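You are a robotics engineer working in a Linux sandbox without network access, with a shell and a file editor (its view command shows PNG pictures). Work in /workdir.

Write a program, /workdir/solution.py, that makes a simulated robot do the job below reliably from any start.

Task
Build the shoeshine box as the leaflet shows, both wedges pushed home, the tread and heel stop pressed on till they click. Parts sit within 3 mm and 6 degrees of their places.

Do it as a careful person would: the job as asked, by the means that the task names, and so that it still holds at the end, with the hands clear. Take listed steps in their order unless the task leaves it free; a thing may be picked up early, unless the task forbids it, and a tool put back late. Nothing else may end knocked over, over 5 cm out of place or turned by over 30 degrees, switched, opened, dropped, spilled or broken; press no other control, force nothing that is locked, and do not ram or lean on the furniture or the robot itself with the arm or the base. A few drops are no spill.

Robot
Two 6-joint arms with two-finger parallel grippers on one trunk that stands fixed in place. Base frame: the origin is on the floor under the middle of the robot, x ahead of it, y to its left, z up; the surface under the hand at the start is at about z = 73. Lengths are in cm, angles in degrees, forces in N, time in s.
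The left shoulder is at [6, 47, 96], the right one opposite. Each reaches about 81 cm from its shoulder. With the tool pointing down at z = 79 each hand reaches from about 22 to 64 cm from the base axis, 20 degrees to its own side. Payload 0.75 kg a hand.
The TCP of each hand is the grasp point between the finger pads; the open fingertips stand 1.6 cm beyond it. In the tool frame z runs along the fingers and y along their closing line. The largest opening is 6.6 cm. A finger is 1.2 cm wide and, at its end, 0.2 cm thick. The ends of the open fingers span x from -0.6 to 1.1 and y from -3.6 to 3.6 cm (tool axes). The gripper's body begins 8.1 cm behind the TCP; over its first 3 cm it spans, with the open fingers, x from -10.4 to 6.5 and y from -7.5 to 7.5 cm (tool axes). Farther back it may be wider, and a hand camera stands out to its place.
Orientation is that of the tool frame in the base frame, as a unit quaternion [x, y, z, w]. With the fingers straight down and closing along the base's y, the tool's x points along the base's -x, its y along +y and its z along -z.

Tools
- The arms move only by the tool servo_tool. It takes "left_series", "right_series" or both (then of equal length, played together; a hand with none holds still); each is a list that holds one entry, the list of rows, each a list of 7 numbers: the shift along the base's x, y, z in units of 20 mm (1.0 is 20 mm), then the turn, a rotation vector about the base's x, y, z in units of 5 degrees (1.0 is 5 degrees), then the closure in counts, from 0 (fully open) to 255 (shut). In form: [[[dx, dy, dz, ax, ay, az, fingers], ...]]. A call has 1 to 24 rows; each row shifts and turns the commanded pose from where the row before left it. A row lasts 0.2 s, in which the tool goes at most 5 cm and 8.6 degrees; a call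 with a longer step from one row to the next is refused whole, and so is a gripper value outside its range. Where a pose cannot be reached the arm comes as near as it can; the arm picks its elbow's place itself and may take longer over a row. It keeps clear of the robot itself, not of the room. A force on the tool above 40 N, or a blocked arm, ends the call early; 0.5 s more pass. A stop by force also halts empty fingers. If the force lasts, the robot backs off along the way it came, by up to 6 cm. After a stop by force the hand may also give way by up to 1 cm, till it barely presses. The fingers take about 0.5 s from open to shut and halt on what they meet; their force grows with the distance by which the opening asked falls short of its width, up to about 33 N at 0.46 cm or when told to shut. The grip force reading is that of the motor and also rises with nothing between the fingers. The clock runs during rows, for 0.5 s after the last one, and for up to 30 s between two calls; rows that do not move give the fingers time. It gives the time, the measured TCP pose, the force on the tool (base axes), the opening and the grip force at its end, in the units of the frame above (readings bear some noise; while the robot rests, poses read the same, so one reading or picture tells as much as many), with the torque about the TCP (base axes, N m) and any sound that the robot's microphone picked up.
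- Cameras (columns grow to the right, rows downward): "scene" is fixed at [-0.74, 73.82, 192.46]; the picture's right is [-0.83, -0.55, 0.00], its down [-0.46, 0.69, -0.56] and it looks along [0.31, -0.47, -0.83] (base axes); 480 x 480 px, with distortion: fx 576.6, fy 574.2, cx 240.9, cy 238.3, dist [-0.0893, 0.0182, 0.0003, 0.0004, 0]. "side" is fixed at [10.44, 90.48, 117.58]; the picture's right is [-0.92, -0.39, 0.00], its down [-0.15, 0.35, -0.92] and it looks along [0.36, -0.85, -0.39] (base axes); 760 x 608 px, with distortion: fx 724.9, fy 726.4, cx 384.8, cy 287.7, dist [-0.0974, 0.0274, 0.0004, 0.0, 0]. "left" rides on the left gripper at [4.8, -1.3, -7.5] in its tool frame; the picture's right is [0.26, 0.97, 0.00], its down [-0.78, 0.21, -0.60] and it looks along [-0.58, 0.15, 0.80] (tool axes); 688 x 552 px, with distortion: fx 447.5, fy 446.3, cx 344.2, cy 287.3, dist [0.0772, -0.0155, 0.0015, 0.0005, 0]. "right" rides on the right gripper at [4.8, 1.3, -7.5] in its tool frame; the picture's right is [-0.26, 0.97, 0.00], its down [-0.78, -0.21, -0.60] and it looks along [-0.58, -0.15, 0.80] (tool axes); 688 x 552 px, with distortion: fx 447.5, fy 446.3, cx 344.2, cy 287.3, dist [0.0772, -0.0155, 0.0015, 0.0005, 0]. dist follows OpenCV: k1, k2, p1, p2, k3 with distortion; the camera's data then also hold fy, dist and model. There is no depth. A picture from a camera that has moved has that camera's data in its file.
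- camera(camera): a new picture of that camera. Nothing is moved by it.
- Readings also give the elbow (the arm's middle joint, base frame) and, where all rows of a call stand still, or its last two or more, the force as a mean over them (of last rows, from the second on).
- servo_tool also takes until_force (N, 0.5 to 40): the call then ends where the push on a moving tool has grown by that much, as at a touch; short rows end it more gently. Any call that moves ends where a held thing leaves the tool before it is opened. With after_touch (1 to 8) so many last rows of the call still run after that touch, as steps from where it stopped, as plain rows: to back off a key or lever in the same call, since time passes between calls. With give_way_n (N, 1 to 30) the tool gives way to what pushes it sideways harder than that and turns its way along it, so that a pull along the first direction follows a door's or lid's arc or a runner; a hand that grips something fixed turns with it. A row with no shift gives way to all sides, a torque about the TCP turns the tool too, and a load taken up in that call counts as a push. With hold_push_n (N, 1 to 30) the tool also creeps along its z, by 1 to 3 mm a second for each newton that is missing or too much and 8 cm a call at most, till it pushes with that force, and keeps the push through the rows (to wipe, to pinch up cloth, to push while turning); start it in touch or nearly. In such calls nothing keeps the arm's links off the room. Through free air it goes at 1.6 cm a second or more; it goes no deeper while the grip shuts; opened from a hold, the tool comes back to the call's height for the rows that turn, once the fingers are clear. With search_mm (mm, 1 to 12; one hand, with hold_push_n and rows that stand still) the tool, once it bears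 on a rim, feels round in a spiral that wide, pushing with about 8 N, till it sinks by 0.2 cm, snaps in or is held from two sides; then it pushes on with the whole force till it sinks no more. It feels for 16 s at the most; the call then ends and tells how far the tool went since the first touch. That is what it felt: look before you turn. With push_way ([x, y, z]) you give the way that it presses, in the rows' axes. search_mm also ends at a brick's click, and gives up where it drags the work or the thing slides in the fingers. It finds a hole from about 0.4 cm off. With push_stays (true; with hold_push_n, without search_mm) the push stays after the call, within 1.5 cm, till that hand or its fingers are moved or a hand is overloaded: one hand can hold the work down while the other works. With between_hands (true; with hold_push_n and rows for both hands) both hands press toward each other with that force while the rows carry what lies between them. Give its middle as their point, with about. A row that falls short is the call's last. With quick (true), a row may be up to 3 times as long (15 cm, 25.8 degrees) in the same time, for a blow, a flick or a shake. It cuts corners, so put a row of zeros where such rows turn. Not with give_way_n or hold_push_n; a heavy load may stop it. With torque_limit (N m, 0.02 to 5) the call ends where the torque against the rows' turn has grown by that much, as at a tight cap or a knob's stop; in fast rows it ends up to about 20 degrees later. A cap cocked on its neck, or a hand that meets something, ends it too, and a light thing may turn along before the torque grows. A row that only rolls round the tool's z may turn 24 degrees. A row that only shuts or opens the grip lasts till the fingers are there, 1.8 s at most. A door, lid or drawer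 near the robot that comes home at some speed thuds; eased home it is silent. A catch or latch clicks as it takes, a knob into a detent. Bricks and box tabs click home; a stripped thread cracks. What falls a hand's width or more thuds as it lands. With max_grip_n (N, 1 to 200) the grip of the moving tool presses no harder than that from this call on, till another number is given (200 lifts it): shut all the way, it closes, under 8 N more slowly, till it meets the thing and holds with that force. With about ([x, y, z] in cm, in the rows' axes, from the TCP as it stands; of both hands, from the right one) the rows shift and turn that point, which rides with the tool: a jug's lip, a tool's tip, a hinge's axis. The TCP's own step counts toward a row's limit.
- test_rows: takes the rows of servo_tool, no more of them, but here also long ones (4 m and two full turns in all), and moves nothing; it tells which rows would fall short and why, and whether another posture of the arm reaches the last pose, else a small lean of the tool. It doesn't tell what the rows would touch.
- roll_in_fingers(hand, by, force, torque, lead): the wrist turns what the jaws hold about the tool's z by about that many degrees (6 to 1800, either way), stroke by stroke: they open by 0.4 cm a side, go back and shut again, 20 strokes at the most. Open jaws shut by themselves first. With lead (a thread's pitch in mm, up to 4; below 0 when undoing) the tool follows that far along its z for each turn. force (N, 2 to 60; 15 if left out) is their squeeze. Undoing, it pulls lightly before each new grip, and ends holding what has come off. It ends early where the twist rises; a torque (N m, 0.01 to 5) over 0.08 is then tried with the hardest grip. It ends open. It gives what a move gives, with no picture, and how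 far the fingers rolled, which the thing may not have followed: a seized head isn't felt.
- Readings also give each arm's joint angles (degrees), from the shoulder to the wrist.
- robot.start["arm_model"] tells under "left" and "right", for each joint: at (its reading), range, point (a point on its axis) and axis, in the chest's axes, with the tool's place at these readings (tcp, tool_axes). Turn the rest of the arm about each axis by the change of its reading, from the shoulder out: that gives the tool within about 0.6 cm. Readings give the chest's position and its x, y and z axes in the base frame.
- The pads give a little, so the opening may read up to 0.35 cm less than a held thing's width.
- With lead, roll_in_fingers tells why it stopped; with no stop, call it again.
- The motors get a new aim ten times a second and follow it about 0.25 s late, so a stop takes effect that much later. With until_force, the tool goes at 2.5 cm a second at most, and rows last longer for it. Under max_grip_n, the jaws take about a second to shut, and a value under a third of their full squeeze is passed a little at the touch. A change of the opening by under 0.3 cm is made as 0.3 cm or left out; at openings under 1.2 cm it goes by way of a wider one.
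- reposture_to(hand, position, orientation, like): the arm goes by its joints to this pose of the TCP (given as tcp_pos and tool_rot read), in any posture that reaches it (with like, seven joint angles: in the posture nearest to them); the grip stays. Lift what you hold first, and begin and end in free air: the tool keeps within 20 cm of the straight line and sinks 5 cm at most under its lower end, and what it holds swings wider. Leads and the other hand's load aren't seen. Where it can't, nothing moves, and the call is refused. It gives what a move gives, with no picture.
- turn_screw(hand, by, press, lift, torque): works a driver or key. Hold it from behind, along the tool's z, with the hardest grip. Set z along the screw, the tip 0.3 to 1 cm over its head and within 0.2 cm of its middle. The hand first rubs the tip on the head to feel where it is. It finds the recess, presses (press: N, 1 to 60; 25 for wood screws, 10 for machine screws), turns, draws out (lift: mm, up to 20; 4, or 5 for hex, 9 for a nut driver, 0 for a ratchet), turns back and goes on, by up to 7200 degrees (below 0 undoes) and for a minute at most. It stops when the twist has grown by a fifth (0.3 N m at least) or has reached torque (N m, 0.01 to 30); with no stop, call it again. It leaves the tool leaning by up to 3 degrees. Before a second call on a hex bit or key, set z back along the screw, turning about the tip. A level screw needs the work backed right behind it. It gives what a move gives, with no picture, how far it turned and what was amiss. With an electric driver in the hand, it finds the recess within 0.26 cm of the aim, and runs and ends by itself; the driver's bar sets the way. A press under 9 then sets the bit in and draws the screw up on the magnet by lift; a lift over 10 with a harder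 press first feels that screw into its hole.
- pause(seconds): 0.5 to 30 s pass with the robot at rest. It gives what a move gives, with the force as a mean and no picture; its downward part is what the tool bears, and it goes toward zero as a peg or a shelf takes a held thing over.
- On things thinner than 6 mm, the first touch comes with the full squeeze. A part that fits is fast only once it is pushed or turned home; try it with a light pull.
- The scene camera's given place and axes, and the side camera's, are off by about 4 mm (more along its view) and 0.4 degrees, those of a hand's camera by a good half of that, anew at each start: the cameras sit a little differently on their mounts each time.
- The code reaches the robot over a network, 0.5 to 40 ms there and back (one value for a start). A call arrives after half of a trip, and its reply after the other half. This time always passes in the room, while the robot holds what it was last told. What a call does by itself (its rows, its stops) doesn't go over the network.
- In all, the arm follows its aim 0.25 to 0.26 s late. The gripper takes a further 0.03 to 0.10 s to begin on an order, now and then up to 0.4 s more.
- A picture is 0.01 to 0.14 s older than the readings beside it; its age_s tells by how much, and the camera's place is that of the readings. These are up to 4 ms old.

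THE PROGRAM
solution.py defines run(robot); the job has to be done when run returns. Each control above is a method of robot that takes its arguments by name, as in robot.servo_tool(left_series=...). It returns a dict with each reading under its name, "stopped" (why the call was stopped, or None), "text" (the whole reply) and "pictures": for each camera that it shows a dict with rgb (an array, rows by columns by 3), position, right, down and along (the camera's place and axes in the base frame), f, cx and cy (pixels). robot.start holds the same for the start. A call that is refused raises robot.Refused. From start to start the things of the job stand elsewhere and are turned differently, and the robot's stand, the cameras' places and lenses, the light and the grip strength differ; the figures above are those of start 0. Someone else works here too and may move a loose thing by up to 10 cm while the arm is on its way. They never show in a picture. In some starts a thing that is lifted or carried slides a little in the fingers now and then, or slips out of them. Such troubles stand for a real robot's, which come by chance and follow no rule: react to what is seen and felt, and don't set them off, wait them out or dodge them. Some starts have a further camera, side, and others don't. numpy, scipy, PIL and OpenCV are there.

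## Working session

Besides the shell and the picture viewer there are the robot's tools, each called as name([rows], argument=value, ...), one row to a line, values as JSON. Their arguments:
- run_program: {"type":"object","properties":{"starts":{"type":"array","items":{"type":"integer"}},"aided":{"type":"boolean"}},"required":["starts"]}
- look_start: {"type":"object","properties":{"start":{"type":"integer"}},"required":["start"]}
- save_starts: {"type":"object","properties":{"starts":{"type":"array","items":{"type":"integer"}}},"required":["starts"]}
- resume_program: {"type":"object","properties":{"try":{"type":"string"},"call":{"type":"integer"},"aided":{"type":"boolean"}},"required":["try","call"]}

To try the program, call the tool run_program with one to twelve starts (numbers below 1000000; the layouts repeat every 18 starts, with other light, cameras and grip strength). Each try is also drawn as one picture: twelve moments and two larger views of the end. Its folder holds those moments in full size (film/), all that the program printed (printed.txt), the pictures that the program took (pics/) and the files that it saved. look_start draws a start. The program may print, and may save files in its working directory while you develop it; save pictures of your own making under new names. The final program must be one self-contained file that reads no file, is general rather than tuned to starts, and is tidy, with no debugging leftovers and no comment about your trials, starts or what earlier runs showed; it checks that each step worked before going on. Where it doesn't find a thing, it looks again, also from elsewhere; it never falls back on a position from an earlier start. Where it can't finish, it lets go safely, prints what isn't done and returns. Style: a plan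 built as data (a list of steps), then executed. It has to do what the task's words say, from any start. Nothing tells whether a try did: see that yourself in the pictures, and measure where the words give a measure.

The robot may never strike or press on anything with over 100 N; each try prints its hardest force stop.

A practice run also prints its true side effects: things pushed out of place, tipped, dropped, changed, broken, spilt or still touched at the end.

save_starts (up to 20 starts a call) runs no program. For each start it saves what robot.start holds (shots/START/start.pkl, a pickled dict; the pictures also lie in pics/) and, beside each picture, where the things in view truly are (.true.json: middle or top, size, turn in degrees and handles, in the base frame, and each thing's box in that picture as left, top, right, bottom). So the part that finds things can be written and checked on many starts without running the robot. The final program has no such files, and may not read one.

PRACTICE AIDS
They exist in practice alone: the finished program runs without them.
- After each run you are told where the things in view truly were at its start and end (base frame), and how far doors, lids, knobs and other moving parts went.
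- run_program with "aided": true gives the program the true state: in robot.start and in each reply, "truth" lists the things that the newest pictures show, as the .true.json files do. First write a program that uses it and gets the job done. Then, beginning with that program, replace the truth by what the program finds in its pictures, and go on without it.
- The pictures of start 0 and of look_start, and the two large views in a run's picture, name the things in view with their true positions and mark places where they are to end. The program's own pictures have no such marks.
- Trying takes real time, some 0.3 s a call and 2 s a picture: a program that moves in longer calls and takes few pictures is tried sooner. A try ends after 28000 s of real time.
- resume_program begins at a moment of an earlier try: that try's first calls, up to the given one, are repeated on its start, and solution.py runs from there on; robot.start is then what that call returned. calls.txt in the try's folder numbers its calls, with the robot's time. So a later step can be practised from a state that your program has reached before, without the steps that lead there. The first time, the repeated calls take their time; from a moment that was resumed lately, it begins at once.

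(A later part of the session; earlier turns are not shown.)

View /tmp/a.png

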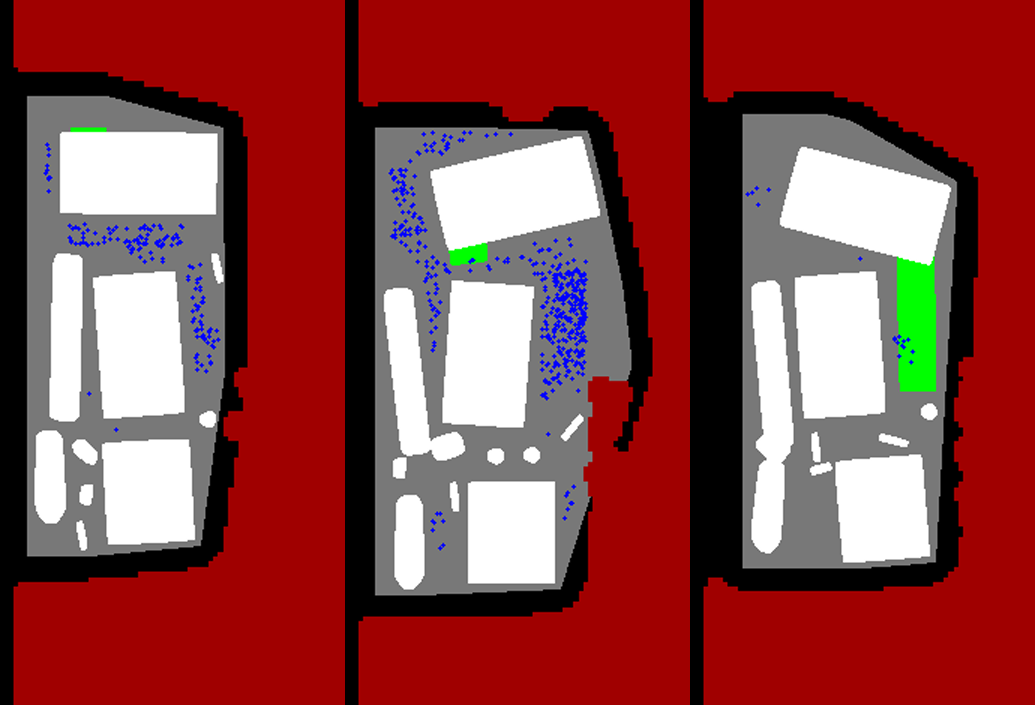

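```bash
cd /workdir; cat > /tmp/t.py <<'E'
exec(open('dev/lab.py').read())
run='026_start64'
track(run,'floor',340,620,tol=0.4); 
L=logof(run); shop=ck(run,348)
for i in range(392,440):
    n,kw,r=L[i]
    if n=='camera': continue
    h='left' if 'left_series' in kw or kw.get('hand')=='left' else 'right'
    print(i,n[:5],h,len(kw[h+'_series'][0]) if n=='servo_tool' else '',r[h+'_tcp_pos'],np.round(readq(r,h)),r[h+'_wrist_force'],r['stopped'] and r['stopped'][:50],r.get('heard'))
E
python /tmp/t.py | sed 's/np.float64//g'
```

```text
340 box floor [44.0, 1.7, 73.8] -86.0 0
420 box floor [45.5, -13.6, 76.5] -23.0 168
432 box floor [45.8, -14.0, 76.4] -26.0 169
496 box floor [45.4, -13.8, 76.0] -24.0 171
554 box floor [45.6, -14.3, 75.9] -27.0 172
392 servo left 2 [62.0, 33.96, 89.51] [ -5.  44.  81.  80.  67. 140.] [-7.8, -0.2, -0.2] None None
393 servo left 24 [59.89, 15.71, 86.01] [17. 48. 68. 60. 53. 43.] [-15.9, 5.3, 2.8] None None
394 servo left 10 [59.44, 10.06, 82.08] [24. 55. 60. 56. 48. 15.] [-0.4, 0.5, -0.5] None None
395 servo left 10 [60.04, 8.5, 77.8] [25. 63. 53. 57. 46. 14.] [1.4, 0.1, -2.7] None None
396 servo left 15 [58.64, 8.31, 76.42] [26. 62. 59. 60. 43. 10.] [16.5, -7.0, -3.9] None None
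397 servo left 6 [58.49, 8.4, 77.15] [26. 61. 60. 59. 43. 11.] [-8.1, 4.2, -0.1] None None
398 servo left 9 [57.97, 10.0, 81.08] [25. 54. 65. 59. 45. 11.] [12.5, -4.8, -5.0] None None
399 servo left 2 [58.0, 9.98, 81.12] [25. 54. 65. 59. 45. 11.] [7.0, -4.7, -2.9] None None
400 servo left 21 [56.79, 28.12, 85.95] [  5.  44.  73.  51.  71. -70.] [2.0, -0.8, -2.5] None None
402 servo left 24 [49.71, 13.53, 94.39] [31. 36. 60. 19. 77. 32.] [7.0, -4.4, -5.1] None None
403 servo left 21 [46.36, 4.57, 94.81] [46. 39. 54.  0. 72. 95.] [7.3, -7.2, 1.2] None None
405 servo left 23 [42.74, 13.85, 90.99] [ 45.  19.  97. -11.  44.  35.] [0.8, -0.4, -1.2] None None
407 servo left 2 [42.8, 13.96, 91.02] [ 45.  19.  97. -10.  44.  37.] [-2.0, 0.9, -0.2] None None
408 servo left 24 [59.57, 10.08, 82.24] [24. 55. 60. 56. 48. 38.] [-14.0, 6.4, 6.2] None None
409 servo left 2 [59.6, 10.09, 82.15] [24. 55. 60. 56. 48. 38.] [-3.5, 1.0, 0.5] None None
410 servo left 10 [61.79, 10.02, 79.19] [23. 62. 53. 57. 46. 38.] [19.6, -4.4, 3.9] None None
411 servo left 8 [59.86, 8.79, 77.31] [25. 63. 54. 56. 46. 36.] [-9.5, 6.4, 2.1] None None
412 servo left 5 [59.94, 8.62, 77.52] [25. 63. 53. 56. 46. 35.] [-0.1, 2.1, 0.2] None None
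413 servo left 4 [59.92, 8.58, 77.53] [25. 63. 53. 56. 46. 35.] [2.5, 0.7, -0.9] None None
414 servo left 4 [59.9, 8.57, 77.56] [25. 63. 53. 56. 46. 35.] [-2.1, 3.7, -0.5] None None
415 servo left 14 [59.37, 9.02, 76.98] [25. 61. 59. 61. 42. 31.] [15.4, -3.2, -0.8] None None
416 servo left 6 [59.09, 9.04, 77.28] [25. 60. 60. 61. 42. 31.] [3.2, 0.6, -3.4] None None
417 servo left 9 [57.11, 9.48, 80.27] [25. 54. 67. 60. 44. 32.] [-8.7, 3.7, -5.1] None None
418 servo left 2 [57.79, 9.87, 80.66] [25. 54. 66. 60. 44. 31.] [7.0, -2.8, -6.3] None None
419 servo left 12 [50.47, 22.9, 90.17] [10. 30. 95. 65. 62. -5.] [5.2, -1.0, -1.7] None None
421 servo left 24 [58.87, 29.3, 89.88] [ 0. 40. 85. 76. 65. 99.] [-8.4, 0.4, 3.1] None None
422 servo left 12 [61.81, 32.88, 89.7] [ -4.  44.  81.  80.  66. 139.] [-6.0, -1.9, 0.1] None None
424 servo left 24 [44.96, 19.43, 93.45] [ 24.  16. 100.  36.  51.  85.] [14.0, -6.3, -2.3] None None
425 servo left 22 [37.75, 15.5, 94.58] [ 43.   4. 112.   6.  35.  48.] [2.9, -2.1, 0.2] None None
427 servo left 24 [56.75, 11.29, 89.23] [ 28.  38.  74.  35.  39. -43.] [-14.0, 7.0, 2.1] None None
428 servo left 10 [61.99, 10.66, 79.51] [ 26.  57.  59.  41.  36. -58.] [0.3, 0.5, -1.1] None None
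430 servo left 24 [58.41, 7.51, 82.02] [35. 53. 56. 12. 42. 36.] [-16.8, 12.5, 3.5] None None
431 servo left 4 [59.06, 7.42, 80.79] [34. 56. 54. 12. 42. 36.] [6.0, -2.4, 0.4] None None
433 servo left 24 [61.55, 11.33, 87.31] [ 23.  47.  69.  66.  37. 113.] [-13.5, 6.7, 4.6] None None
434 servo left 1 [61.54, 11.38, 87.25] [ 23.  47.  69.  66.  37. 114.] [-7.3, 2.6, -0.8] None None
436 servo left 24 [33.94, 46.01, 107.83] [ -2. -20. 107.   6.  86.   8.] [9.5, 0.2, 4.4] None None
437 servo left 4 [30.26, 48.63, 108.34] [ -4. -25. 110.   0.  90.  -0.] [5.5, 0.4, 4.0] None None
438 servo left 10 [33.05, 55.46, 103.04] [-24.   5.  95.  10. 110. -31.] [-4.8, -2.5, -3.0] None None
```

```bash
cd /workdir; cat > /tmp/t.py <<'E'
exec(open('dev/lab.py').read())
run='026_start64'; shop=ck(run,348)
V=views(run,shop.rig.calibration,385,432)
print(list(V))
for i in (401,404,406,420):
    print(i,[(t['name'][:8],t['centre'],t['tilt']) for t in logof(run)[i][2]['truth'] if any(k in t['name'] for k in ('side','floor','end'))])
sheet([label(v.rgb[::-1,::-1,::-1],i) for i,v in V.items() if i in (391,401,404,406,420,423)],3,0.6)
E
python /tmp/t.py | sed 's/np.float64//g'; grep -n "^ *\(40[7-9]\|41[0-9]\|420\)" runs/026_start64/calls.txt | cut -c1-200
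```

```text
[385, 388, 391, 401, 404, 406, 420, 423, 426, 429, 432]
401 [('box floo', [43.9, 1.7, 73.8], 0), ('red side', [50.1, 2.2, 78.2], 0), ('red side', [59.2, 6.5, 73.9], 90), ('end boar', [43.0, 13.2, 82.9], 0), ('end boar', [44.8, -9.8, 82.9], 0)]
404 [('box floo', [43.9, 1.7, 73.8], 0), ('red side', [50.1, 2.2, 78.2], 0), ('red side', [59.2, 6.5, 73.9], 90), ('end boar', [43.0, 13.2, 82.9], 0), ('end boar', [44.8, -9.8, 82.9], 0)]
406 [('box floo', [43.9, 1.7, 73.8], 0), ('red side', [50.1, 2.2, 78.2], 0), ('red side', [59.2, 6.5, 73.9], 90), ('end boar', [43.0, 13.2, 82.9], 0), ('end boar', [44.8, -9.8, 82.9], 0)]
420 [('box floo', [45.5, -13.6, 76.5], 168), ('red side', [55.8, -8.3, 75.4], 117), ('red side', [64.3, 3.5, 73.4], 90), ('end boar', [52.0, 3.7, 79.5], 118), ('end boar', [67.6, -12.4, 79.3], 120)]
407:407 957.5 s servo_tool
408:408 963.0 s servo_tool
409:409 963.9 s servo_tool
410:410 966.5 s servo_tool
411:411 968.6 s servo_tool
412:412 970.1 s servo_tool
413:413 971.5 s servo_tool
414:414 972.8 s servo_tool
415:415 976.1 s servo_tool
416:416 977.9 s servo_tool
417:417 980.2 s servo_tool
418:418 981.5 s servo_tool
419:419 984.9 s servo_tool
420:420 984.9 s camera
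```

View /tmp/a.png

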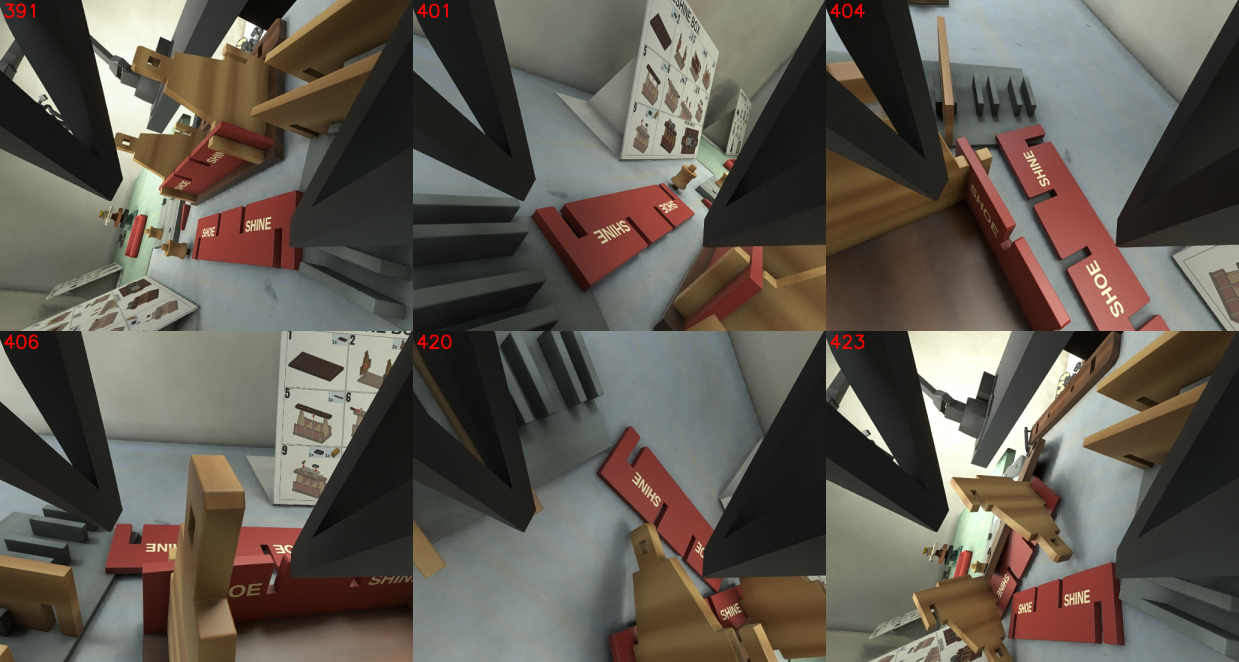

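```bash
cd /workdir; for d in runs/02[01456]*; do sed 's/np.float64//g; s/  */ /g; s/\[ /[/g' $d/out.txt | grep -A4 "rake .*\[-\?0\. -\?0\. -1\.\]" | grep "rake\|hint\|found" | sed "s/^/$(basename $d) /" | cut -c1-140; done | head -30; echo; grep -h " rake " runs/02[1456]*/out.txt | awk '{print $3}' | sort | uniq -c; grep -n "backed(" src/*.py | cut -c1-170; grep -n "white" src/*.py | cut -c1-150
```

```text
024_start36 1126 rake footrest right [-0. -0. -1.] [3. 0.05 -0. ]
024_start36 1132 raked [-0.39 0.41 0.27 0.1 0.38 0.55] [-5.0, -0.5, 8.0]
024_start36 1144 hint footrest 0.21 [-0.39 -0.08 -0. ]
025_start50  70 rake bridge left [-0. -0. -1.] [3. -0.16 -0. ]
025_start50  75 raked [-0.23 -0.16 0.29 -0.24 -0.05 -0.19] [-2.2, 5.6, 2.4]
025_start50  86 hint bridge 0.26 [-0.32 -0.52 0.03]
025_start50  710 rake bridge left [-0. -0. -1.] [-1.5 0.08 -0. ]
025_start50  715 raked [0.48 -0.17 0.32 -0.35 -0.29 0.41] [3.1, -7.0, 2.4]
025_start50  726 hint bridge 0.85 [1.13 -0.17 -0.06]
025_start50 1055 rake footrest right [-0. -0. -1.] [5.96 -0.72 -0. ]
025_start50 1062 raked [-0.4 0.55 0.21 0.25 0.4 1. ] [0.3, 4.3, 10.8]
025_start50 1072 hint footrest 0.07 [0.03 -0.07 -0.05]
026_start64  359 rake side board left [-0. -0. -1.] [-1.5 -0.02 0. ]
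026_start64  364 raked [0.2 -0.08 0.17 -0.22 -0.41 0.24] [13.5, -6.7, -4.8]
026_start64  376 hint side board 0.26 [0.14 -0.03 -0.01]
026_start64  376 rake side board left [-0. -0. -1.] [-1.5 -0.02 0. ]
026_start64  380 raked [0.1 0.02 0.21 -0.45 -0.24 -0.06] [-3.6, 1.7, 0.5]
026_start64  391 hint side board 0.24 [0.24 0.03 0.03]
026_start64  391 rake side board left [-0. -0. -1.] [-1.5 -0.02 0. ]
026_start64  396 raked [0.06 -0.02 0.18 -0.21 -0.32 -0.18] [16.5, -7.0, -3.9]
026_start64  406 hint side board 0.27 [0.18 0.02 0. ]
026_start64  406 rake side board left [-0. -0. -1.] [-1.5 -0.02 0. ]
026_start64  415 raked [0.94 0.73 0.65 -0.95 0.02 2.17] [15.4, -3.2, -0.8]
026_start64  426 hint side board 0.09 [0.08 -0.09 0.01]

     15 bridge
     28 divider
      6 footrest
      1 heel
      1 rack
      4 side
      3 tread
     20 wedge
src/40_planning.py:234:def backed(tool, far=4.5):
src/40_planning.py:245:    stops = np.stack([tools, backed(tools, 2), backed(tools), *(shifted(tools, shift) for shift in shifts)])
src/40_planning.py:270:    q = arm.solve(np.stack([backed(starts), starts, ends, backed(ends)]))
src/50_workshop.py:262:        self.travel(arm, backed(thing.pose @ grasp.pose))
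src/50_workshop.py:271:            rig.settle(arm, backed(goal, 2.8), within=(0.12, 0.12, 0.3))
src/50_workshop.py:272:            rig.settle(arm, backed(goal, 0.5), within=(0.12, 0.12, 0.2), step=0.7, tries=3)
src/50_workshop.py:298:        self.rig.slide(arm, backed(arm.tool), 0.8)
src/55_making_room.py:179:    shop.travel(arm, backed(start))
src/55_making_room.py:184:    rig.slide(arm, backed(arm.tool), 0.8)
src/60_assembly.py:309:                          spared=arm.solve(np.array([last, backed(last)])))
src/65_pressing.py:80:        obstacle = bulk(arm, arm.solve(np.array([start, backed(start, 5.5)]))).reshape(-1, 4)
src/65_pressing.py:84:        shop.travel(push.arm, backed(push.start, 5.5), 0.5)
src/65_pressing.py:93:            rig.slide(push.arm, backed(push.arm.tool), 0.8)
src/25_finding.py:19:def whites(views):
src/25_finding.py:27:def coloured(view, colour, white):
src/25_finding.py:29:    rgb = np.log(cv2.GaussianBlur(view.rgb.astype(np.float32), (0, 0), 1) / white.astype(np.float32) + 5)
src/25_finding.py:44:    def __init__(self, views, colour, white, known=()):
src/25_finding.py:56:            layer = np.dstack([coloured(view, colour, white[view.side]), weight]).astype(np.float32)
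src/25_finding.py:294:def find(views, white, bodies, known, free=False, hint=None, wrong=()):
src/25_finding.py:305:    atlas = Atlas(views, kind.colour, white, [*known, *wrong] if kind.colour != "grey" else ())
src/25_finding.py:340:    def __init__(self, views, pairs, things, white):
src/25_finding.py:342:        bare, nearest = Atlas(views, "bare", white).level(0), cells_of(kit)[:, 0].min()
src/25_finding.py:357:        gaudy = Atlas(views, "gaudy", white, things)
src/50_workshop.py:22:        self.lens, self.white, self.site, self.reserved, self.rack_drawn = {}, None, None, [], False
src/50_workshop.py:98:        self.white, known = whites(views), []
src/50_workshop.py:100:            for thing, level in zip(find(views, self.white, [body], known) or [], body):
src/50_workshop.py:111:        self.scene.surroundings = Surroundings(views, pairs, self.scene.things, self.white)
src/50_workshop.py:116:                self.scene.things += find(views, self.white, lying_ways(kind), self.scene.things, kind in PART_KINDS) or []
src/50_workshop.py:122:        found = find(views, self.white, lying_ways(kind), self.scene.but(thing), kind in PART_KINDS, hint, wrong)
src/50_workshop.py:130:        found = find(views, self.white, [box], self.scene.but(*box), hint=box)
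```

```bash
cd /workdir; cat > /tmp/t.py <<'E'
exec(open('dev/lab.py').read())
track('024_start36','footrest',1110,1200); print(); track('025_start50','bridge',60,130); print(); track('025_start50','bridge',700,770); print(); track('025_start50','footrest',1040,1130)
E
python /tmp/t.py; bash dev/cut.sh 025_start50 64 110 "hint\|scan\|fit " | head; bash dev/cut.sh 025_start50 700 760 "hint\|scan\|fit " | head -12;  bash dev/cut.sh 025_start50 1045 1110 "hint\|scan\|fit " | head -12; bash dev/cut.sh 024_start36 1115 1180 "hint\|scan\|fit " | head -12
```

```text
1110 footrest [24.2, -24.6, 73.6] -88.0 0
1138 footrest [26.1, -24.2, 73.6] -89.0 0
1155 footrest [27.5, -24.1, 73.6] -90.0 0
1178 footrest [41.8, 1.9, 96.4] 95.0 1
1185 footrest [41.9, 2.0, 96.7] 95.0 1
1190 footrest [41.8, 2.1, 95.1] 95.0 0

61 bridge board [23.6, 3.5, 73.7] -93.0 0
81 bridge board [25.1, 2.8, 73.7] -93.0 0

704 bridge board [26.8, 2.7, 73.7] -93.0 0
720 bridge board [26.5, 2.6, 73.7] -93.0 0
739 bridge board [39.7, 3.6, 95.3] -91.0 0
747 bridge board [39.7, 3.6, 93.4] -90.0 0
757 bridge board [39.8, 3.7, 92.4] -90.0 1
768 bridge board [39.8, 3.7, 88.9] -90.0 0

1040 footrest [20.6, -26.5, 73.6] -97.0 0
1067 footrest [24.6, -26.3, 73.6] -100.0 0
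1088 footrest [39.7, 3.6, 96.3] 90.0 1
1099 footrest [39.8, 3.7, 95.1] 90.0 0
1108 footrest [39.8, 3.7, 94.1] 90.0 0
1114 footrest [39.8, 3.8, 93.6] 90.0 0
 64 site 14.73 [41. 5.] 86.0 from [48.33 15.18] -0.24 to 86.0 False
 70 rake bridge left [-0. -0. -1.] [3. -0.16 -0. ]
 75 raked [-0.23 -0.16 0.29 -0.24 -0.05 -0.19] [-2.2, 5.6, 2.4]
 86 site 14.94 [41. 4.] 91.0 from [48.33 15.18] -0.24 to 91.0 False
 86 move aside tread [36.51 -5.29 73.66]
 96 found tread [0.71 0.64] [36.54 -5.32 73.75] [-0. -0. 1.]
 96 direct inf stop 5.33 [40.1 -23.53 75.41]
 96 grasp right tread 0.08 4.4 [-0. 0. -1.] [0. -0. -1.] [34.19 30.5 105.62 1.53 45.84 -126.83]
 102 at grasp [0.01 -0.07 0.07 0.09 -0.06 -0.01]
 103 closed 3.46 4.4 [0.02 -0.12 0.08 0.01 0.18 -0.01]
 710 direct inf stop inf False
 710 rake bridge left [-0. -0. -1.] [-1.5 0.08 -0. ]
 715 raked [0.48 -0.17 0.32 -0.35 -0.29 0.41] [3.1, -7.0, 2.4]
 726 grasp left bridge 3.93 5.5 [0. -0. -1.] [0. 0. -1.] [48.81 40.49 58.31 4.67 82.71 138.78]
 734 at grasp [0.01 -0.04 0.08 -0.26 0.1 0.1 ]
 735 closed 5.44 5.5 [-0.03 -0.08 0.05 -0.25 0.1 -0.22]
 744 seen 6.4 [0.12 0.01 -0. 0.12 0.24 0. ]
 754 seen 4.65 [-0.04 0.11 0.02 -0.04 0.08 -0.02]
 755 mouth 4.47 [-0.01 0.01 0.04 -0.01 0.01 -0.04]
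 756 pecked 3.62 [0.01 0.07 0.02 0.01 0.08 -0.02] [6.1, -8.2, -0.7]
 758 seen 3.62 [-0.05 0.09 0.05 -0.05 0.11 -0.05]
 759 pushed 2.78 [-0.01 0.12 0.02 -0.01 0.14 -0.02] [2.6, -2.2, -1.3]
1055 direct inf stop inf False
1055 rake footrest right [-0. -0. -1.] [5.96 -0.72 -0. ]
1062 raked [-0.4 0.55 0.21 0.25 0.4 1. ] [0.3, 4.3, 10.8]
1072 grasp right footrest 3.21 4.0 [-0.09 -0.49 -0.87] [0. 0.5 -0.87] [48.07 36.19 62.25 23.79 61.95 131.46]
1082 at grasp [-0.07 -0.06 -0.05 -0.06 0.09 -0.11]
1083 closed 4.03 4.0 [-0.02 -0.08 -0.05 -0.14 0.02 -0.08]
1094 seen 2.92 [-0.11 0.17 -0.05 -0.11 0.07 0.05]
1106 seen 1.62 [0.01 -0.03 0.01 0.01 -0.02 -0.01]
1106 mouth 1.62 [0.01 -0.03 0.01 0.01 -0.02 -0.01]
1107 pecked 0.53 [-0.02 0.06 -0.03 -0.02 0.02 0.03] [-4.2, -5.4, -6.1]
1109 seen 0.53 [-0.03 0.03 -0.03 -0.03 0. 0.03]
1110 pushed 0.04 [0.05 -0.03 0.01 0.05 -0.04 -0.01] [-0.5, 0.0, -3.1]
1117 stock [('side board', 0.84, 496), ('side board', 0.78, 434), ('divider', 0.83, 351), ('divider', 0.87, 312), ('end board', 0.82, 273), ('end board', 0.8, 382), ('flo
1117 found heel stop [0.85 0.69] [43.58 -15.74 74.18] [0. -0.03 -1. ]
1117 ==== checkpoint put in the footrest clock 2495.6 cpu 291
1126 direct inf stop inf False
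1126 rake footrest right [-0. -0. -1.] [3. 0.05 -0. ]
1132 raked [-0.39 0.41 0.27 0.1 0.38 0.55] [-5.0, -0.5, 8.0]
1144 direct inf stop inf False
1144 rake footrest right [1. 0. -0.] [1.5 0.01 -0. ]
1149 raked [-0.35 0.19 0.12 -0.02 0.3 0.29] [-6.4, -5.9, 3.3]
1161 grasp right footrest 3.92 4.0 [0. -0.5 -0.87] [-0.04 0.5 -0.87] [47.59 37.25 61.05 21.11 61.78 123.51]
1172 at grasp [-0.02 -0.06 -0.06 -0.22 0.07 0.09]
1173 closed 4.06 4.0 [0. -0.07 -0.06 -0.29 -0.03 0.03]
```

```bash
cd /workdir; cp -r src /tmp/src_ctx13; cat > /tmp/e.py <<'E'
exec(open('/tmp/ed.py').read())
# A: the table
block('25','def whites(views):','def coloured(','''class Table:
    """The colour that the grey table has in each camera, and where it ends toward the robot and to the right."""

    def __init__(self, views):
        grid = np.array(list(itertools.product(range(26, 58, 2), range(-38, 50, 2), [TABLE])))
        seen = {side: np.vstack([sample(view.rgb, view.project(grid)[0])[view.shows(grid)] + 1.0
                                 for view in views if view.side == side]) for side in SIDES}
        self.white = {side: np.median(rgb / rgb[:, 1:2], 0) for side, rgb in seen.items()}
        self.front = self.right = 0

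    def find_rim(self, views, things):
        """Finds the first cells of the table, coming from things that stand on it."""
        bare = Atlas(views, "bare", self).level(0)
        nearest = max(min(cells_of(thing.skin)[:, 0].min() for thing in things), 1)
        low, high = cells_of(np.array([(0, -25), (0, 30)]))[:, 1]
        self.front = np.flatnonzero(np.r_[0, np.percentile(bare[low:high, :nearest], 65, axis=0)] < 0.5)[-1]
        strip = bare[:low, self.front + 8:self.front + 80]
        self.right = np.flatnonzero(np.r_[0, np.percentile(strip, 65, axis=1)] < 0.5)[-1]


''')
sub('25','''    def __init__(self, views, colour, white, known=()):
        self.views, self.layers, self.levels = views, [], {}''','''    def __init__(self, views, colour, table, known=()):
        self.views, self.table, self.layers, self.levels = views, table, [], {}''')
sub('25','coloured(view, colour, white[view.side])','coloured(view, colour, table.white[view.side])')
sub('25','''            yield warped[..., 0], warped[..., 1]''','''            warped[:, :max(self.table.front - 8, 0), 1] = 0
            yield warped[..., 0], warped[..., 1]''')
sub('25','def find(views, white, bodies','def find(views, table, bodies')
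sub('25','Atlas(views, kind.colour, white,','Atlas(views, kind.colour, table,')
block('25','    def __init__(self, views, pairs, things, white):','        rim = cv2','''    def __init__(self, views, pairs, things, table):
        kit, self.edge = np.vstack([thing.skin for thing in things]), MAP_CORNER[0] + table.front * CELL
''')
sub('25','self.top[:end + 1] = self.top[:, :edge] = 0','self.top[:table.right + 1] = self.top[:, :table.front] = 0')
sub('25','Atlas(views, "gaudy", white, things)','Atlas(views, "gaudy", table, things)')
sub('50','self.white, known = whites(views), []','self.table, known = Table(views), []')
sub('50','self.white','self.table',0)
sub('50','''        self.scene.things = known
''','''        self.scene.things = known
        self.table.find_rim(views, known)
''')
# B: loads stay over the table
sub('40','''    def gaps(path):
        return np.c_[scene.room(arm, path, opening, things, load), ball_gap(bulk(arm, path), obstacle) - 1.5]
''','''    safe = scene.surroundings.edge + 8 if arm.held else -np.inf
    home = np.maximum(arm.linkage.shoulder, (safe + 6, -np.inf, 0))

    def gaps(path):
        """Gaps to the things, to the other arm, and from a load to where it could fall off the table."""
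        inland = np.minimum(arm.linkage.forward(path)[:, 0, 3] - safe, FAR) + 1.8
        return np.c_[scene.room(arm, path, opening, things, load), ball_gap(bulk(arm, path), obstacle) - 1.5, inland]
''')
sub('40','inward = unit((arm.linkage.shoulder - tools[k, :3, 3]) * (1, 1, 0))','inward = unit((home - tools[k, :3, 3]) * (1, 1, 0))')
E
python /tmp/e.py; cat /tmp/ed.py; cat /tmp/dry.py
```

```text
def sub(f,a,b,c=1):
    import glob
    f=glob.glob('/workdir/src/'+f+'*')[0] if '/' not in f else f
    s=open(f).read(); assert a in s,(f,a); open(f,'w').write(s.replace(a,b) if c==0 else s.replace(a,b,c))

def block(f,start,end,new):
    import glob
    f=glob.glob('/workdir/src/'+f+'*')[0]; s=open(f).read(); a=s.index(start); b=s.index(end,a) if end else len(s)
    open(f,'w').write(s[:a]+new+s[b:])
exec(open('/workdir/dev/lab.py').read())
class Dry(Workshop):
    def __init__(s,k):
        s.scene=Scene(); cal={h:Linkage(h) for h in SIDES}; s.arms=[Arm(h,cal) for h in SIDES]
        s.site,s.reserved,s.rack_drawn=None,[],False
        s.scene.things=[Thing(KINDS[n],p) for n,p in pickle.load(open(f'/tmp/det{k}.pkl','rb'))]
        S=s.scene.surroundings=object.__new__(Surroundings); S.edge,S.top,S.field=pickle.load(open(f'/tmp/sur{k}.pkl','rb'))
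        for a in s.arms: a.q=PARK.copy(); a.opening=6.6
        s.rig=types.SimpleNamespace(follow=s.follow,grip=lambda *a:0,settle=lambda *a,**k:0,slide=lambda *a,**k:0,line=lambda arm,g,*a:arm.solve(g[None]),reply={'left_wrist_force':0,'right_wrist_force':0},other=lambda a:s.arms[a is s.arms[0]])
    def follow(s,arm,path,dwell=0):
        assert np.isfinite(path).all(); arm.q=path[-1]
        if arm.held: arm.held.pose=arm.tool@arm.grasp
    def inspect(s,t,*a):
        if t.kind is TREAD and t.pose[2,2]<0: t.pose=at(*t.middle[:2],t.skin[:,2].min()-73,heading(t.pose))@TREAD.resting(turn(X,20))
        if t.kind is HEEL and .2<-t.pose[2,2]<.6:
            t.pose=at(*t.middle[:2],0,heading(t.pose))@HEEL.resting(turn(X,90*np.sign(t.pose[2,1])))
    def travel(s,*a): pass
    def reach_for(s,arm,t,g): arm.q=arm.solve(t.pose@g.pose); arm.held=t; arm.grasp=inverse(g.pose)
    take=reach_for
    def let_go(s,arm): arm.held=None
    def set_down(s,arm,pose): arm.held.pose=pose; arm.held=None
OUT=[]
def note(*w):
    if w[0]==' grasp': OUT.append('%s:%s %.0f'%(w[1][0].upper(),w[2][:4],w[3]))
    elif w[0]=='site':
        t='site %s %.0f'%(w[2].round(1),w[3])
        if t not in OUT: OUT.append(t); OUT.append('%.0f'%w[1])
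    elif w[0]==' drag': OUT.append('drag %s %.0f/%d'%(w[1][0],w[2],w[3]))
    elif w[0]==' rake': OUT.append('RAKE '+w[1][:4]+' top'*bool(w[3][2]))
    elif w[0]==' rack': OUT.append('rack %.1f %.1f'%w[1:])
    elif w[0]==' direct': OUT.append('(%.0f|%.0f)'%(w[1],w[3]))
def plot(shop,k):
    im=np.full((290,600,3),255,np.uint8); f=lambda P:np.c_[(55-P[:,1])*5,(72-P[:,0])*5].astype(np.int32)
    xs=72-np.arange(290)/5; ys=55-np.arange(600)/5; G=np.stack([*np.meshgrid(xs,ys,indexing='ij'),np.full((290,600),73.5)],-1)
    im[table_plan([],shop.scene.surroundings.top)(G)<0]=225; im[shop.scene.surroundings.distance(G)<0]=(200,200,240)
    for t in sorted(shop.scene.things,key=lambda t:t.middle[2]):
        c={'brown':(60,80,130),'red':(0,0,220),'tan':(80,170,220),'grey':(170,170,170),'black':(0,0,0),'brass':(0,220,220),None:(120,200,120)}[t.kind.colour]
        cv2.fillConvexPoly(im,cv2.convexHull(f(t.skin)),(250,180,180) if t.kind is FOOTREST else c)
    for t in shop.reserved[::3]: cv2.polylines(im,[cv2.convexHull(f(t.skin))],True,(255,0,0),1)
    cv2.putText(im,str(k),(5,20),0,.7,(0,0,0),2); cv2.rectangle(im,(0,0),(599,289),(0,0,0)); cv2.imwrite(f'/tmp/dry{k}.png',im)
    with open(f'/tmp/dry{k}.pkl','wb') as o: pickle.dump(([(t.kind.name,t.pose,t.seat is not None and [q is t.seat for q in SEATS[t.kind]].index(True)+1) for t in shop.scene.things],shop.site,[t.pose for t in shop.reserved]),o)
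def failed(k):
    shop=Dry(k); T,shop.site,R=pickle.load(open(f'/tmp/dry{k}.pkl','rb')); shop.reserved=[Thing(FLOOR,p) for p in R]
    shop.scene.things=[Thing(KINDS[n],p,SEATS[KINDS[n]][i-1] if i else None) for n,p,i in T]; return shop
def scatter(shop,seed):
    r=np.random.default_rng(seed); S=shop.scene; small=shop.loose(*SMALL_KINDS); S.things=S.but(*small); inside=table_plan([],S.surroundings.top)
    racked_=S.of(RACK,SIDE,END,DIVIDER)
    for body in [racked_]+[[t] for t in S.of(FLOOR,BRIDGE,TRAY,FOOTREST)]:
        m=body[-1].middle*(1,1,0)
        for _ in range(30):
            M=frame(place=m+np.r_[r.uniform(-2.5,2.5,2),0])@at(yaw=r.uniform(-8,8))@frame(place=-m); new=moved(body,M); P=np.vstack([t.skin for t in new])
            if table_plan(S.but(*body))(P).min()>0.6 and P[:,0].min()>S.surroundings.edge+0.8 and S.surroundings.distance(P).min()>0.5:
                for t,n in zip(body,new): t.pose=n.pose
                break
    for t in small:
        while True:
            pose=at(r.uniform(S.surroundings.edge+2,63),r.uniform(-52,10),0,r.uniform(0,360))@t.kind.resting(turn(X,90*(t.kind is HEEL))); t.pose=pose
            if inside(t.skin).min()<0 or S.surroundings.distance(t.skin).min()<0.5 or np.linalg.norm(t.middle[:2]-(6,-47))>66: continue
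            under=[o for o in S.things if table_plan([o])(t.skin).min()<0.7]
            if not under and t.kind is not TREAD: break
            if t.kind is TREAD and not under and r.random()<.3: break
            if len(under)==1 and t.kind is not WEDGE and under[0].kind in (FLOOR,TRAY,BRIDGE,FOOTREST) and (t.kind is not PILLAR or under[0].kind is TRAY) and table_plan(under)(t.middle)<-2 and r.random()<.5:
                t.pose=shifted(pose,under[0].kind.prisms[0].high*Z)
                if gap_between([t],under)>-0.1: break
        S.things.append(t)
for k in eval(sys.argv[1]):
    shop=Dry(k%18)
    if k>=18: scatter(shop,k)
    plot(shop,str(k)+'s'); OUT.clear(); t0=time.process_time()
    try:
        lay_floor(shop); OUT.append('||')
        for kind in list(SEATS)[1:]:
            for seat in SEATS[kind]:
                pose,shifts=approach(kind,target(shop,kind,seat))
                part=min(shop.needed(kind), key=lambda thing: min(best_transfer(shop, thing, pose, shifts).cost, 50)+ 0.05 * np.linalg.norm(thing.middle - pose[:3, 3]))
                tr=bring_within_reach(shop,part,pose,shifts); pick_up(shop,part,tr,pose); tr.arm.held=None; part.pose=target(shop,kind,seat); part.seat=seat
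    except Trouble as e: OUT.append('FAIL '+str(e)); plot(shop,k)
    print(k,'t%.0f'%(time.process_time()-t0),', '.join(OUT),flush=True)
```

```bash
cd /workdir; cat > /tmp/e.py <<'E'
exec(open('/tmp/ed.py').read())
block('40','    safe = scene.surroundings.edge + 8','    def over(ends):','''    inland = scene.surroundings.edge + 8 if arm.held else 0

    def gaps(path):
        return np.c_[scene.room(arm, path, opening, things, load), ball_gap(bulk(arm, path), obstacle) - 1.5]

    def risk(path):
        """The length of a path, in which steps count more where a load could fall off the table."""
        return (1 + (inland - arm.linkage.forward(path)[:, 0, 3]).clip(0)).sum()

''')
sub('40','''            inward = unit((home - tools[k, :3, 3]) * (1, 1, 0))
''','''            inward = X if tools[k, 0, 3] < inland else unit((arm.linkage.shoulder - tools[k, :3, 3]) * (1, 1, 0))
''')
sub('40','''        return next((path for path in paths if free(path)), None)''','''        return min(itertools.islice(filter(free, paths), 4 if arm.held else 1), key=risk, default=None)''')
# C: nothing between the fingers at a vantage
sub('40','''        kept[kept] = ((scene.room(arm, q[kept], WIDEST, scene.things) > 2) & (crowding(arm, q[kept], WIDEST) == 0)
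                      & (ball_gap(bulk(arm, q[kept]), obstacle) > 3.5))
''','''        kept[kept] = ((scene.room(arm, q[kept], WIDEST, scene.things) > 2) & (crowding(arm, q[kept], WIDEST) == 0)
                      & (ball_gap(bulk(arm, q[kept]), obstacle) > 3.5))
    if kept.any():
        kept[kept] = scene.gaps(placed(arm.linkage.forward(q[kept]), specks(FINGER_SKIN * (1, 0, 1))), scene.things) > 1.5
''')
sub('50','''        self.rig.grip(arm, WIDEST)
        obstacle = np.vstack''','''        obstacle = np.vstack''')
sub('50','''            if self.go(arm, postures[best], 2):
                views.append''','''            if self.go(arm, postures[best], 2):
                self.rig.grip(arm, WIDEST)
                views.append''')
block('50','        rig, before = self.rig, thing.pose','        group = Group([thing], lying(0.08, 3','''        rig, before, above = self.rig, thing.pose, backed(thing.pose @ grasp.pose, rise=grasp.rise)
        if not self.scene.room(arm, arm.solve(above), arm.opening, self.scene.things) > 0.5:
            rig.grip(arm, grasp.opening)
        self.travel(arm, above)
''')
sub('50','backed(goal, 2.8)','backed(goal, 2.8, grasp.rise)')
sub('50','backed(goal, 0.5)','backed(goal, 0.5, grasp.rise)')
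sub('50','self.rig.slide(arm, backed(arm.tool), 0.8)','self.rig.slide(arm, backed(arm.tool, rise=arm.grip.rise), 0.8)')
# D: strips
sub('40','''    cost: float


def pointing''','''    cost: float
    rise: float = 1.0


def pointing''')
block('40','def backed(tool, far=4.5):','def hold_costs','''def backed(tool, far=4.5, rise=1.0):
    """Where the tool stands before it takes hold, and after it has let go: back along its axis, and rising."""
    return frame(place=far * unit(rise * Z - tool[..., :3, 2])) @ tool


''')
sub('40','''    tools = poses[:, None] @ np.array([grasp.pose for grasp in choices])
    stops = np.stack([tools, backed(tools, 2), backed(tools), *(shifted(tools, shift) for shift in shifts)])''','''    tools, rises = poses[:, None] @ np.array([g.pose for g in choices]), np.array([[g.rise] for g in choices])
    stops = np.stack([tools, backed(tools, 2, rises), backed(tools, rise=rises), *(shifted(tools, s) for s in shifts)])''')
sub('40','''        gap = np.min([scene.room(arm, stop[kept], open_to[kept], things) for stop in q], 0)
''','''        others = [thing for thing in things if np.abs(carry(poses[0], thing.kind.middle) - thing.middle).max() > 0.01]
        gap = np.min([scene.room(arm, stop[kept], open_to[kept], things if k < 3 else others)
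                      for k, stop in enumerate(q)], 0)
''')
block('40','def laid_over','GRASPS = {','''def laid_over(height, choices, roll=90):
    """Grasps that are given for a part as it lies rolled over, with its origin so high over the table."""
    return [replace(grasp, pose=frame(turn(X, -roll)) @ at(z=-height) @ grasp.pose) for grasp in choices]


def by_strips(width, middle, along, gap):
    """Grasps for a board that lies flat, across the strip between a notch and its end."""
    choices = grasps(X, width, [(x, -along, 0, 0) for x in (-middle, middle)], 0.1, LEANS[1:-1], gap, 6)
    return [replace(grasp, rise=0.0) for grasp in choices]


''')
sub('40','(0, -1.5, 1.5, -3, 3), 0, 1), lowest=0.3)','(0, -1.5, 1.5, -3, 3), 0, 1), lowest=0.2)')
sub('40','+ nipping(X, 5.6, (0, 0, 0.4), 0.0, 12),','+ nipping(X, 5.6, (0, 0, 0.4), 0.1, 8) + nipping(X, 5.6, (0, 0, 0.4), -0.1, 10),')
sub('40','+ nipping(X, 6.2, (0, 0, 0.35), 0.5, 12),','+ nipping(X, 6.2, (0, 0, 0.35), 0.5, 12)\n    + laid_over(0.8, grasps(Y, 4.4, [(0, 0, 0, 0)], 0.1, cost=3), 180),')
# E: put-downs that topple the right way
block('55','PUT_DOWN = ','def transfer_costs','''PUT_DOWN = {
    END: [(0, 0, 0, 4), (90, 0, 0, 8)], SIDE: [(0, 0, 0, 0), (90, 0, 0, 8)], DIVIDER: [(0, 0, 0, 0), (90, 0, 0, 8)],
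    WEDGE: [(0, 0, 0, 0)] * 4 + [(roll, tilt, 0, 3) for roll in (0, 90, -90) for tilt in (-20, 20)],
    PILLAR: [(0, 0, 0, 0), (90, 0, 0, 5)],
    TREAD: [(0, 0, 0, 3)] * 2 + [(0, 0, -72, 6), (0, 0, 72, 6)],
    HEEL: [(90, 0, 0, 0), (90, 22, 0, 2), (180, 0, 0, 0)],
}


''')
sub('55','''    """Poses in which a part can be put down safely and out of the way, and a cost for each."""''','''    """Poses in which a part can be let go safely and out of the way, the poses that it settles into, and costs.

    The table of put-downs gives the roll that it settles into, its tilts from that about x and y, and a cost.
    """''')
block('55','    rolls, dislike = random.choice','    points = carry(poses, np.vstack([kind.skin[::','''    ways = PUT_DOWN.get(kind, [(0, 0, 0, 0)])
    rests = np.array([[kind.resting(turn(Y, y) @ turn(X, roll + x)), kind.resting(turn(X, roll))] for roll, x, y, _ in ways])
    picks, some_yaws = random.integers(len(ways), size=count), 90 * random.integers(0, 4, count)
    spots = at(*random.uniform((23, -50), (62, 45), (count, 2)).T, 0,
               np.where(np.arange(count) % 2, random.uniform(0, 360, count), some_yaws))
    poses, settled, dislike = spots @ rests[picks, 0], spots @ rests[picks, 1], np.array(ways)[picks, 3]
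''')
sub('55','''    points = carry(poses, np.vstack([kind.skin[::len''','''    points = carry(settled, np.vstack([kind.skin[::len''')
sub('55','''    points = carry(poses[kept], np.vstack([kind.skin, (kind''','''    points = carry(settled[kept], np.vstack([kind.skin, (kind''')
block('55','    own = [thing.pose for thing in stands','def rough_costs','''    own = np.reshape([thing.pose for thing in stands + shop.reserved if thing.kind is kind and gap_between(
        [thing], [other for other in others if other.kind is not TRAY]) > 0.7], (-1, 4, 4))
    return (np.vstack([poses[kept], own]), np.vstack([settled[kept], own]),
            np.r_[dislike[kept] + 1.2 * np.maximum(4 - gap[kept], 0), np.zeros(len(own))])


''')
block('55','    It is kept away from the waiting parts.','def put_away','''    It is kept away from the waiting parts. Returns the whole cost, the transfer there, and the poses in which
    the part is let go and settles.
    """
    kind, (places, settled, cramped) = part.kind, free_places(shop, part)
    if waiting and len(places):
        cramped = cramped + 2 * np.maximum(6 - table_plan(waiting)(carry(settled, kind.hull)).min(1), 0)
    detours = DETOUR + 5 * (1 - (settled[:, None] @ kind.twins)[..., 2, 2].max(1))
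    rough = (cramped + rough_costs(shop, kind, places, (part.pose, [LIFT * Z], shop.scene.things))
             + np.minimum(rough_costs(shop, kind, settled, (pose, shifts, then)), detours + 3))
    best = (np.inf, None, None, None)
    for tries in range(min(len(places), 100)):
        k = rough.argmin()
        if not rough[k] < best[0] - 1 or (tries > 24 and best[1]):
            break
        first = best_transfer(shop, part, places[k], [3 * Z])
        if first.arm:
            there = Thing(kind, settled[k])
            second = best_transfer(shop, there, pose, shifts, then).cost
            if second > detours[k]:
                second = min(second, detours[k] + taking_cost(shop, there, then), HOPELESS)
            best = min(best, (cramped[k] + first.cost + second, first, places[k], settled[k]), key=cheapness)
        unlike = np.abs(places - places[k])[:, :3].max((1, 2))
        rough += 3 * (unlike < 1.2) + (unlike < 5) * (not first.arm)
        rough[k] = np.inf
    return best


''')
sub('55','''    places, cramped = free_places(shop, part)
    poses''','''    places, _, cramped = free_places(shop, part)
    poses''')
sub('55','cost, transfer, place = best_stop','cost, transfer, place, settled = best_stop')
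sub('55','''        shop.set_down(transfer.arm, place)
''','''        shop.set_down(transfer.arm, place)
        part.pose = settled
''')
for f in ('55','60'):
    sub(f,'key=lambda option: option[0]','key=cheapness',0)
sub('55','key=lambda p: p[0]','key=cheapness')
sub('55','def transfer_costs','cheapness = itemgetter(0)\n\n\ndef transfer_costs')
sub('55','''}


cheapness''','''}
cheapness''')
sub('55','''    pressed = shifted(pose, 0.3 * coming * Z)
''','''    pressed, stroke = shifted(pose, 0.3 * coming * Z), shift - 0.8 * coming[2] * unit(shift)
''')
sub('55','rig.line(arm, shifted(pressed, shift), 0.3, pressed)','rig.line(arm, shifted(pressed, stroke), 0.3, pressed)')
E
python /tmp/e.py; sed -n 1,25p src/00_geometry.py
```

```text
"""Builds the shoeshine box of the leaflet with two arms and their hand cameras.

Lengths are in cm and angles in degrees, poses are 4 x 4 matrices in the base frame.
"""
import copy
import itertools
from contextlib import contextmanager, nullcontext, suppress
from dataclasses import dataclass, field, replace
from functools import cached_property

import cv2
import numpy as np
from scipy.ndimage import distance_transform_edt
from scipy.optimize import least_squares
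from scipy.spatial import ConvexHull, cKDTree
from scipy.spatial.transform import Rotation

# ---------------------------------------------------------------- geometry

X, Y, Z = np.eye(3)
TABLE = 73.0


class Trouble(Exception):
    """A step did not come out as it should."""
```

```bash
cd /workdir; cat > /tmp/e.py <<'E'
exec(open('/tmp/ed.py').read())
sub('00','from functools import cached_property\n','from functools import cached_property\nfrom operator import itemgetter\n')
sub('/workdir/dev/hooks.py',"for a in shop.arms]; return shop,label","for a in shop.arms]\n    if 'table' not in shop.__dict__:\n        shop.table=t=object.__new__(Table); t.white=shop.white; t.front=int((min(shop.scene.surroundings.edge,30)-14)/CELL) if shop.scene.surroundings else 0; t.right=0\n    return shop,label")
E
python /tmp/e.py; cat > /tmp/rec.py <<'E'
import sys; _a=sys.argv[1]; sys.argv[1]='[]'
exec(open('/tmp/dry.py').read())
def dry_from(run,n):
    real=ck(run,n); shop=Dry(0); shop.scene=real.scene; shop.site=real.site; shop.rack_drawn=True; shop.inspect=lambda *a:None
    for a in shop.arms: a.grip=None
    return shop
for run,n,kind in eval(_a):
    shop=dry_from(run,n); OUT.clear(); t0=time.process_time()
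    try:
        if not shop.box: lay_floor(shop); OUT.append('||')
        else:
            seat=[s for s in SEATS[kind] if not seated(shop,s)][0]; pose,shifts=approach(kind,target(shop,kind,seat)); part=shop.loose(kind)[0]
            _sd=shop.set_down
            def sd(arm,pose): OUT.append(str(pose[:3,3].round(1))+str(pose[2,:3].round(2))); _sd(arm,pose)
            shop.set_down=sd
            tr=bring_within_reach(shop,part,pose,shifts); pick_up(shop,part,tr,pose)
    except Trouble as e: OUT.append('FAIL '+str(e))
    print(run,'t%.0f'%(time.process_time()-t0),', '.join(OUT),flush=True)
E
(python /tmp/rec.py "[('026_start72',761,DIVIDER),('026_start65',787,DIVIDER),('026_start64',348,SIDE)]" > /tmp/r1.txt 2>&1 &  python /tmp/rec.py "[('026_start71',202,WEDGE),('026_start69',1322,HEEL),('026_start69',1962,HEEL)]" > /tmp/r2.txt 2>&1; wait); cat /tmp/r1.txt /tmp/r2.txt
```

```text
026_start72 t13 (inf|54), L:divi 11, [42.  25.4 73.4][0. 1. 0.], (inf|55), L:divi 12, [42.  25.4 73.4][0. 1. 0.], (inf|55), L:divi 12, [42.  25.4 73.4][0. 1. 0.], (inf|55), L:divi 12, [42.  25.4 73.4][0. 1. 0.], (inf|55), L:divi 12, [42.  25.4 73.4][0. 1. 0.], (inf|55), L:divi 12, [42.  25.4 73.4][0. 1. 0.], (inf|55), L:divi 12, [42.  25.4 73.4][0. 1. 0.], FAIL no grasp takes the divider where it has to go
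026_start65 t3 (inf|20), L:divi 19, [27.7 22.4 73. ][0. 0. 1.], L:divi 1
026_start64 t17 (inf|inf), RAKE side top, (inf|inf), RAKE side top, (inf|inf), RAKE side top, (inf|inf), RAKE side top, (inf|inf), RAKE side top, (inf|inf), RAKE side top, (inf|inf), RAKE side top, FAIL no grasp takes the side board where it has to go
026_start71 t21 site [41.  3.] 91, 6, (inf|43), R:wedg 9, (inf|14), L:wedg 7, (inf|6), R:heel 0, site [41.  2.] 91, 4, drag l 0/13, ||
026_start69 t8 (inf|39), R:heel 4, [ 29.3 -14.2  74.3][ 0.  0. -1.], (inf|37), R:heel 2, [ 29.3 -14.2  74.3][ 0.  0. -1.], (inf|37), R:heel 2, [ 29.3 -14.2  74.3][ 0.  0. -1.], (inf|37), R:heel 2, [ 29.3 -14.2  74.3][ 0.  0. -1.], (inf|37), R:heel 2, [ 29.3 -14.2  74.3][ 0.  0. -1.], (inf|37), R:heel 2, [ 29.3 -14.2  74.3][ 0.  0. -1.], (inf|37), R:heel 2, [ 29.3 -14.2  74.3][ 0.  0. -1.], FAIL no grasp takes the heel stop where it has to go
026_start69 t9 (inf|37), R:heel 2, [ 29.3 -14.2  74.3][ 0.  0. -1.], (inf|37), R:heel 2, [ 29.3 -14.2  74.3][ 0.  0. -1.], (inf|37), R:heel 2, [ 29.3 -14.2  74.3][ 0.  0. -1.], (inf|37), R:heel 2, [ 29.3 -14.2  74.3][ 0.  0. -1.], (inf|37), R:heel 2, [ 29.3 -14.2  74.3][ 0.  0. -1.], (inf|37), R:heel 2, [ 29.3 -14.2  74.3][ 0.  0. -1.], (inf|37), R:heel 2, [ 29.3 -14.2  74.3][ 0.  0. -1.], FAIL no grasp takes the heel stop where it has to go
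```

```bash
cd /workdir; cat > /tmp/t.py <<'E'
exec(open('dev/lab.py').read())
def diag(run,n,kind):
    shop=ck(run,n); part=shop.loose(kind)[0]; print(run,part.middle,part.pose[2,:3],heading(part.pose))
    places,settled,cr=free_places(shop,part)
    seat=[s for s in SEATS[kind] if not seated(shop,s)][0]; pose,shifts=approach(kind,target(shop,kind,seat))
    r1=rough_costs(shop,kind,places,(part.pose,[LIFT*Z],shop.scene.things)); r2=rough_costs(shop,kind,settled,(pose,shifts,shop.scene.but(part)))
    key=places[:,2,:3].round(2)
    for u in np.unique(key,axis=0):
        m=np.flatnonzero((key==u).all(1)); m=m[np.argsort(r1[m]+np.minimum(r2[m],30)+cr[m])]
        print(u,len(m),'first',np.isfinite(r1[m]).sum(),r1[m].min().round(1),'second',np.isfinite(r2[m]).sum(),r2[m].min().round(1),'both',(r1+r2)[m].min().round(1),
          [(round(best_transfer(shop,part,places[k],[3*Z]).cost,1),round(best_transfer(shop,Thing(kind,settled[k]),pose,shifts,shop.scene.but(part)).cost,1)) for k in m[:5]])
diag('026_start69',1962,HEEL); diag('026_start72',761,DIVIDER); diag('026_start64',348,SIDE)
E
python /tmp/t.py | sed 's/np.float64//g'
```

```text
026_start69 [25.41 -4.91 74.08] [ 0.01  0.   -1.  ] -131.6830032227069
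[ 0.  0. -1.] 147 first 124 1.6 second 0 inf both inf [((2.1), inf), ((4.1), inf), ((2.1), inf), ((2.1), inf), ((2.1), inf)]
[ 0.    0.93 -0.37] 164 first 0 inf second 90 2.6 both inf [(inf, inf), (inf, (8.1)), (inf, (8.2)), (inf, inf), (inf, (5.2))]
[0. 1. 0.] 156 first 0 inf second 96 2.6 both inf [(inf, inf), (inf, inf), (inf, (6.0)), (inf, inf), (inf, (4.8))]
026_start72 [31.6  37.15 76.63] [ 0.  1. -0.] -89.48367530418491
[0. 0. 1.] 134 first 0 inf second 126 1.2 both inf [(inf, (1.9)), (inf, (1.3)), (inf, (1.3)), (inf, (1.2)), (inf, (1.3))]
[0. 1. 0.] 8 first 8 7.8 second 0 inf both inf [((10.8), inf), ((10.8), inf), ((11.6), inf), ((11.5), inf), ((10.8), inf)]
026_start64 [59.2   6.61 73.9 ] [ 0.03 -1.    0.01] 90.8121377245932
[0. 0. 1.] 18 first 0 inf second 10 0.1 both inf [(inf, (0.1)), (inf, (0.2)), (inf, inf), (inf, (0.2)), (inf, (0.4))]
```

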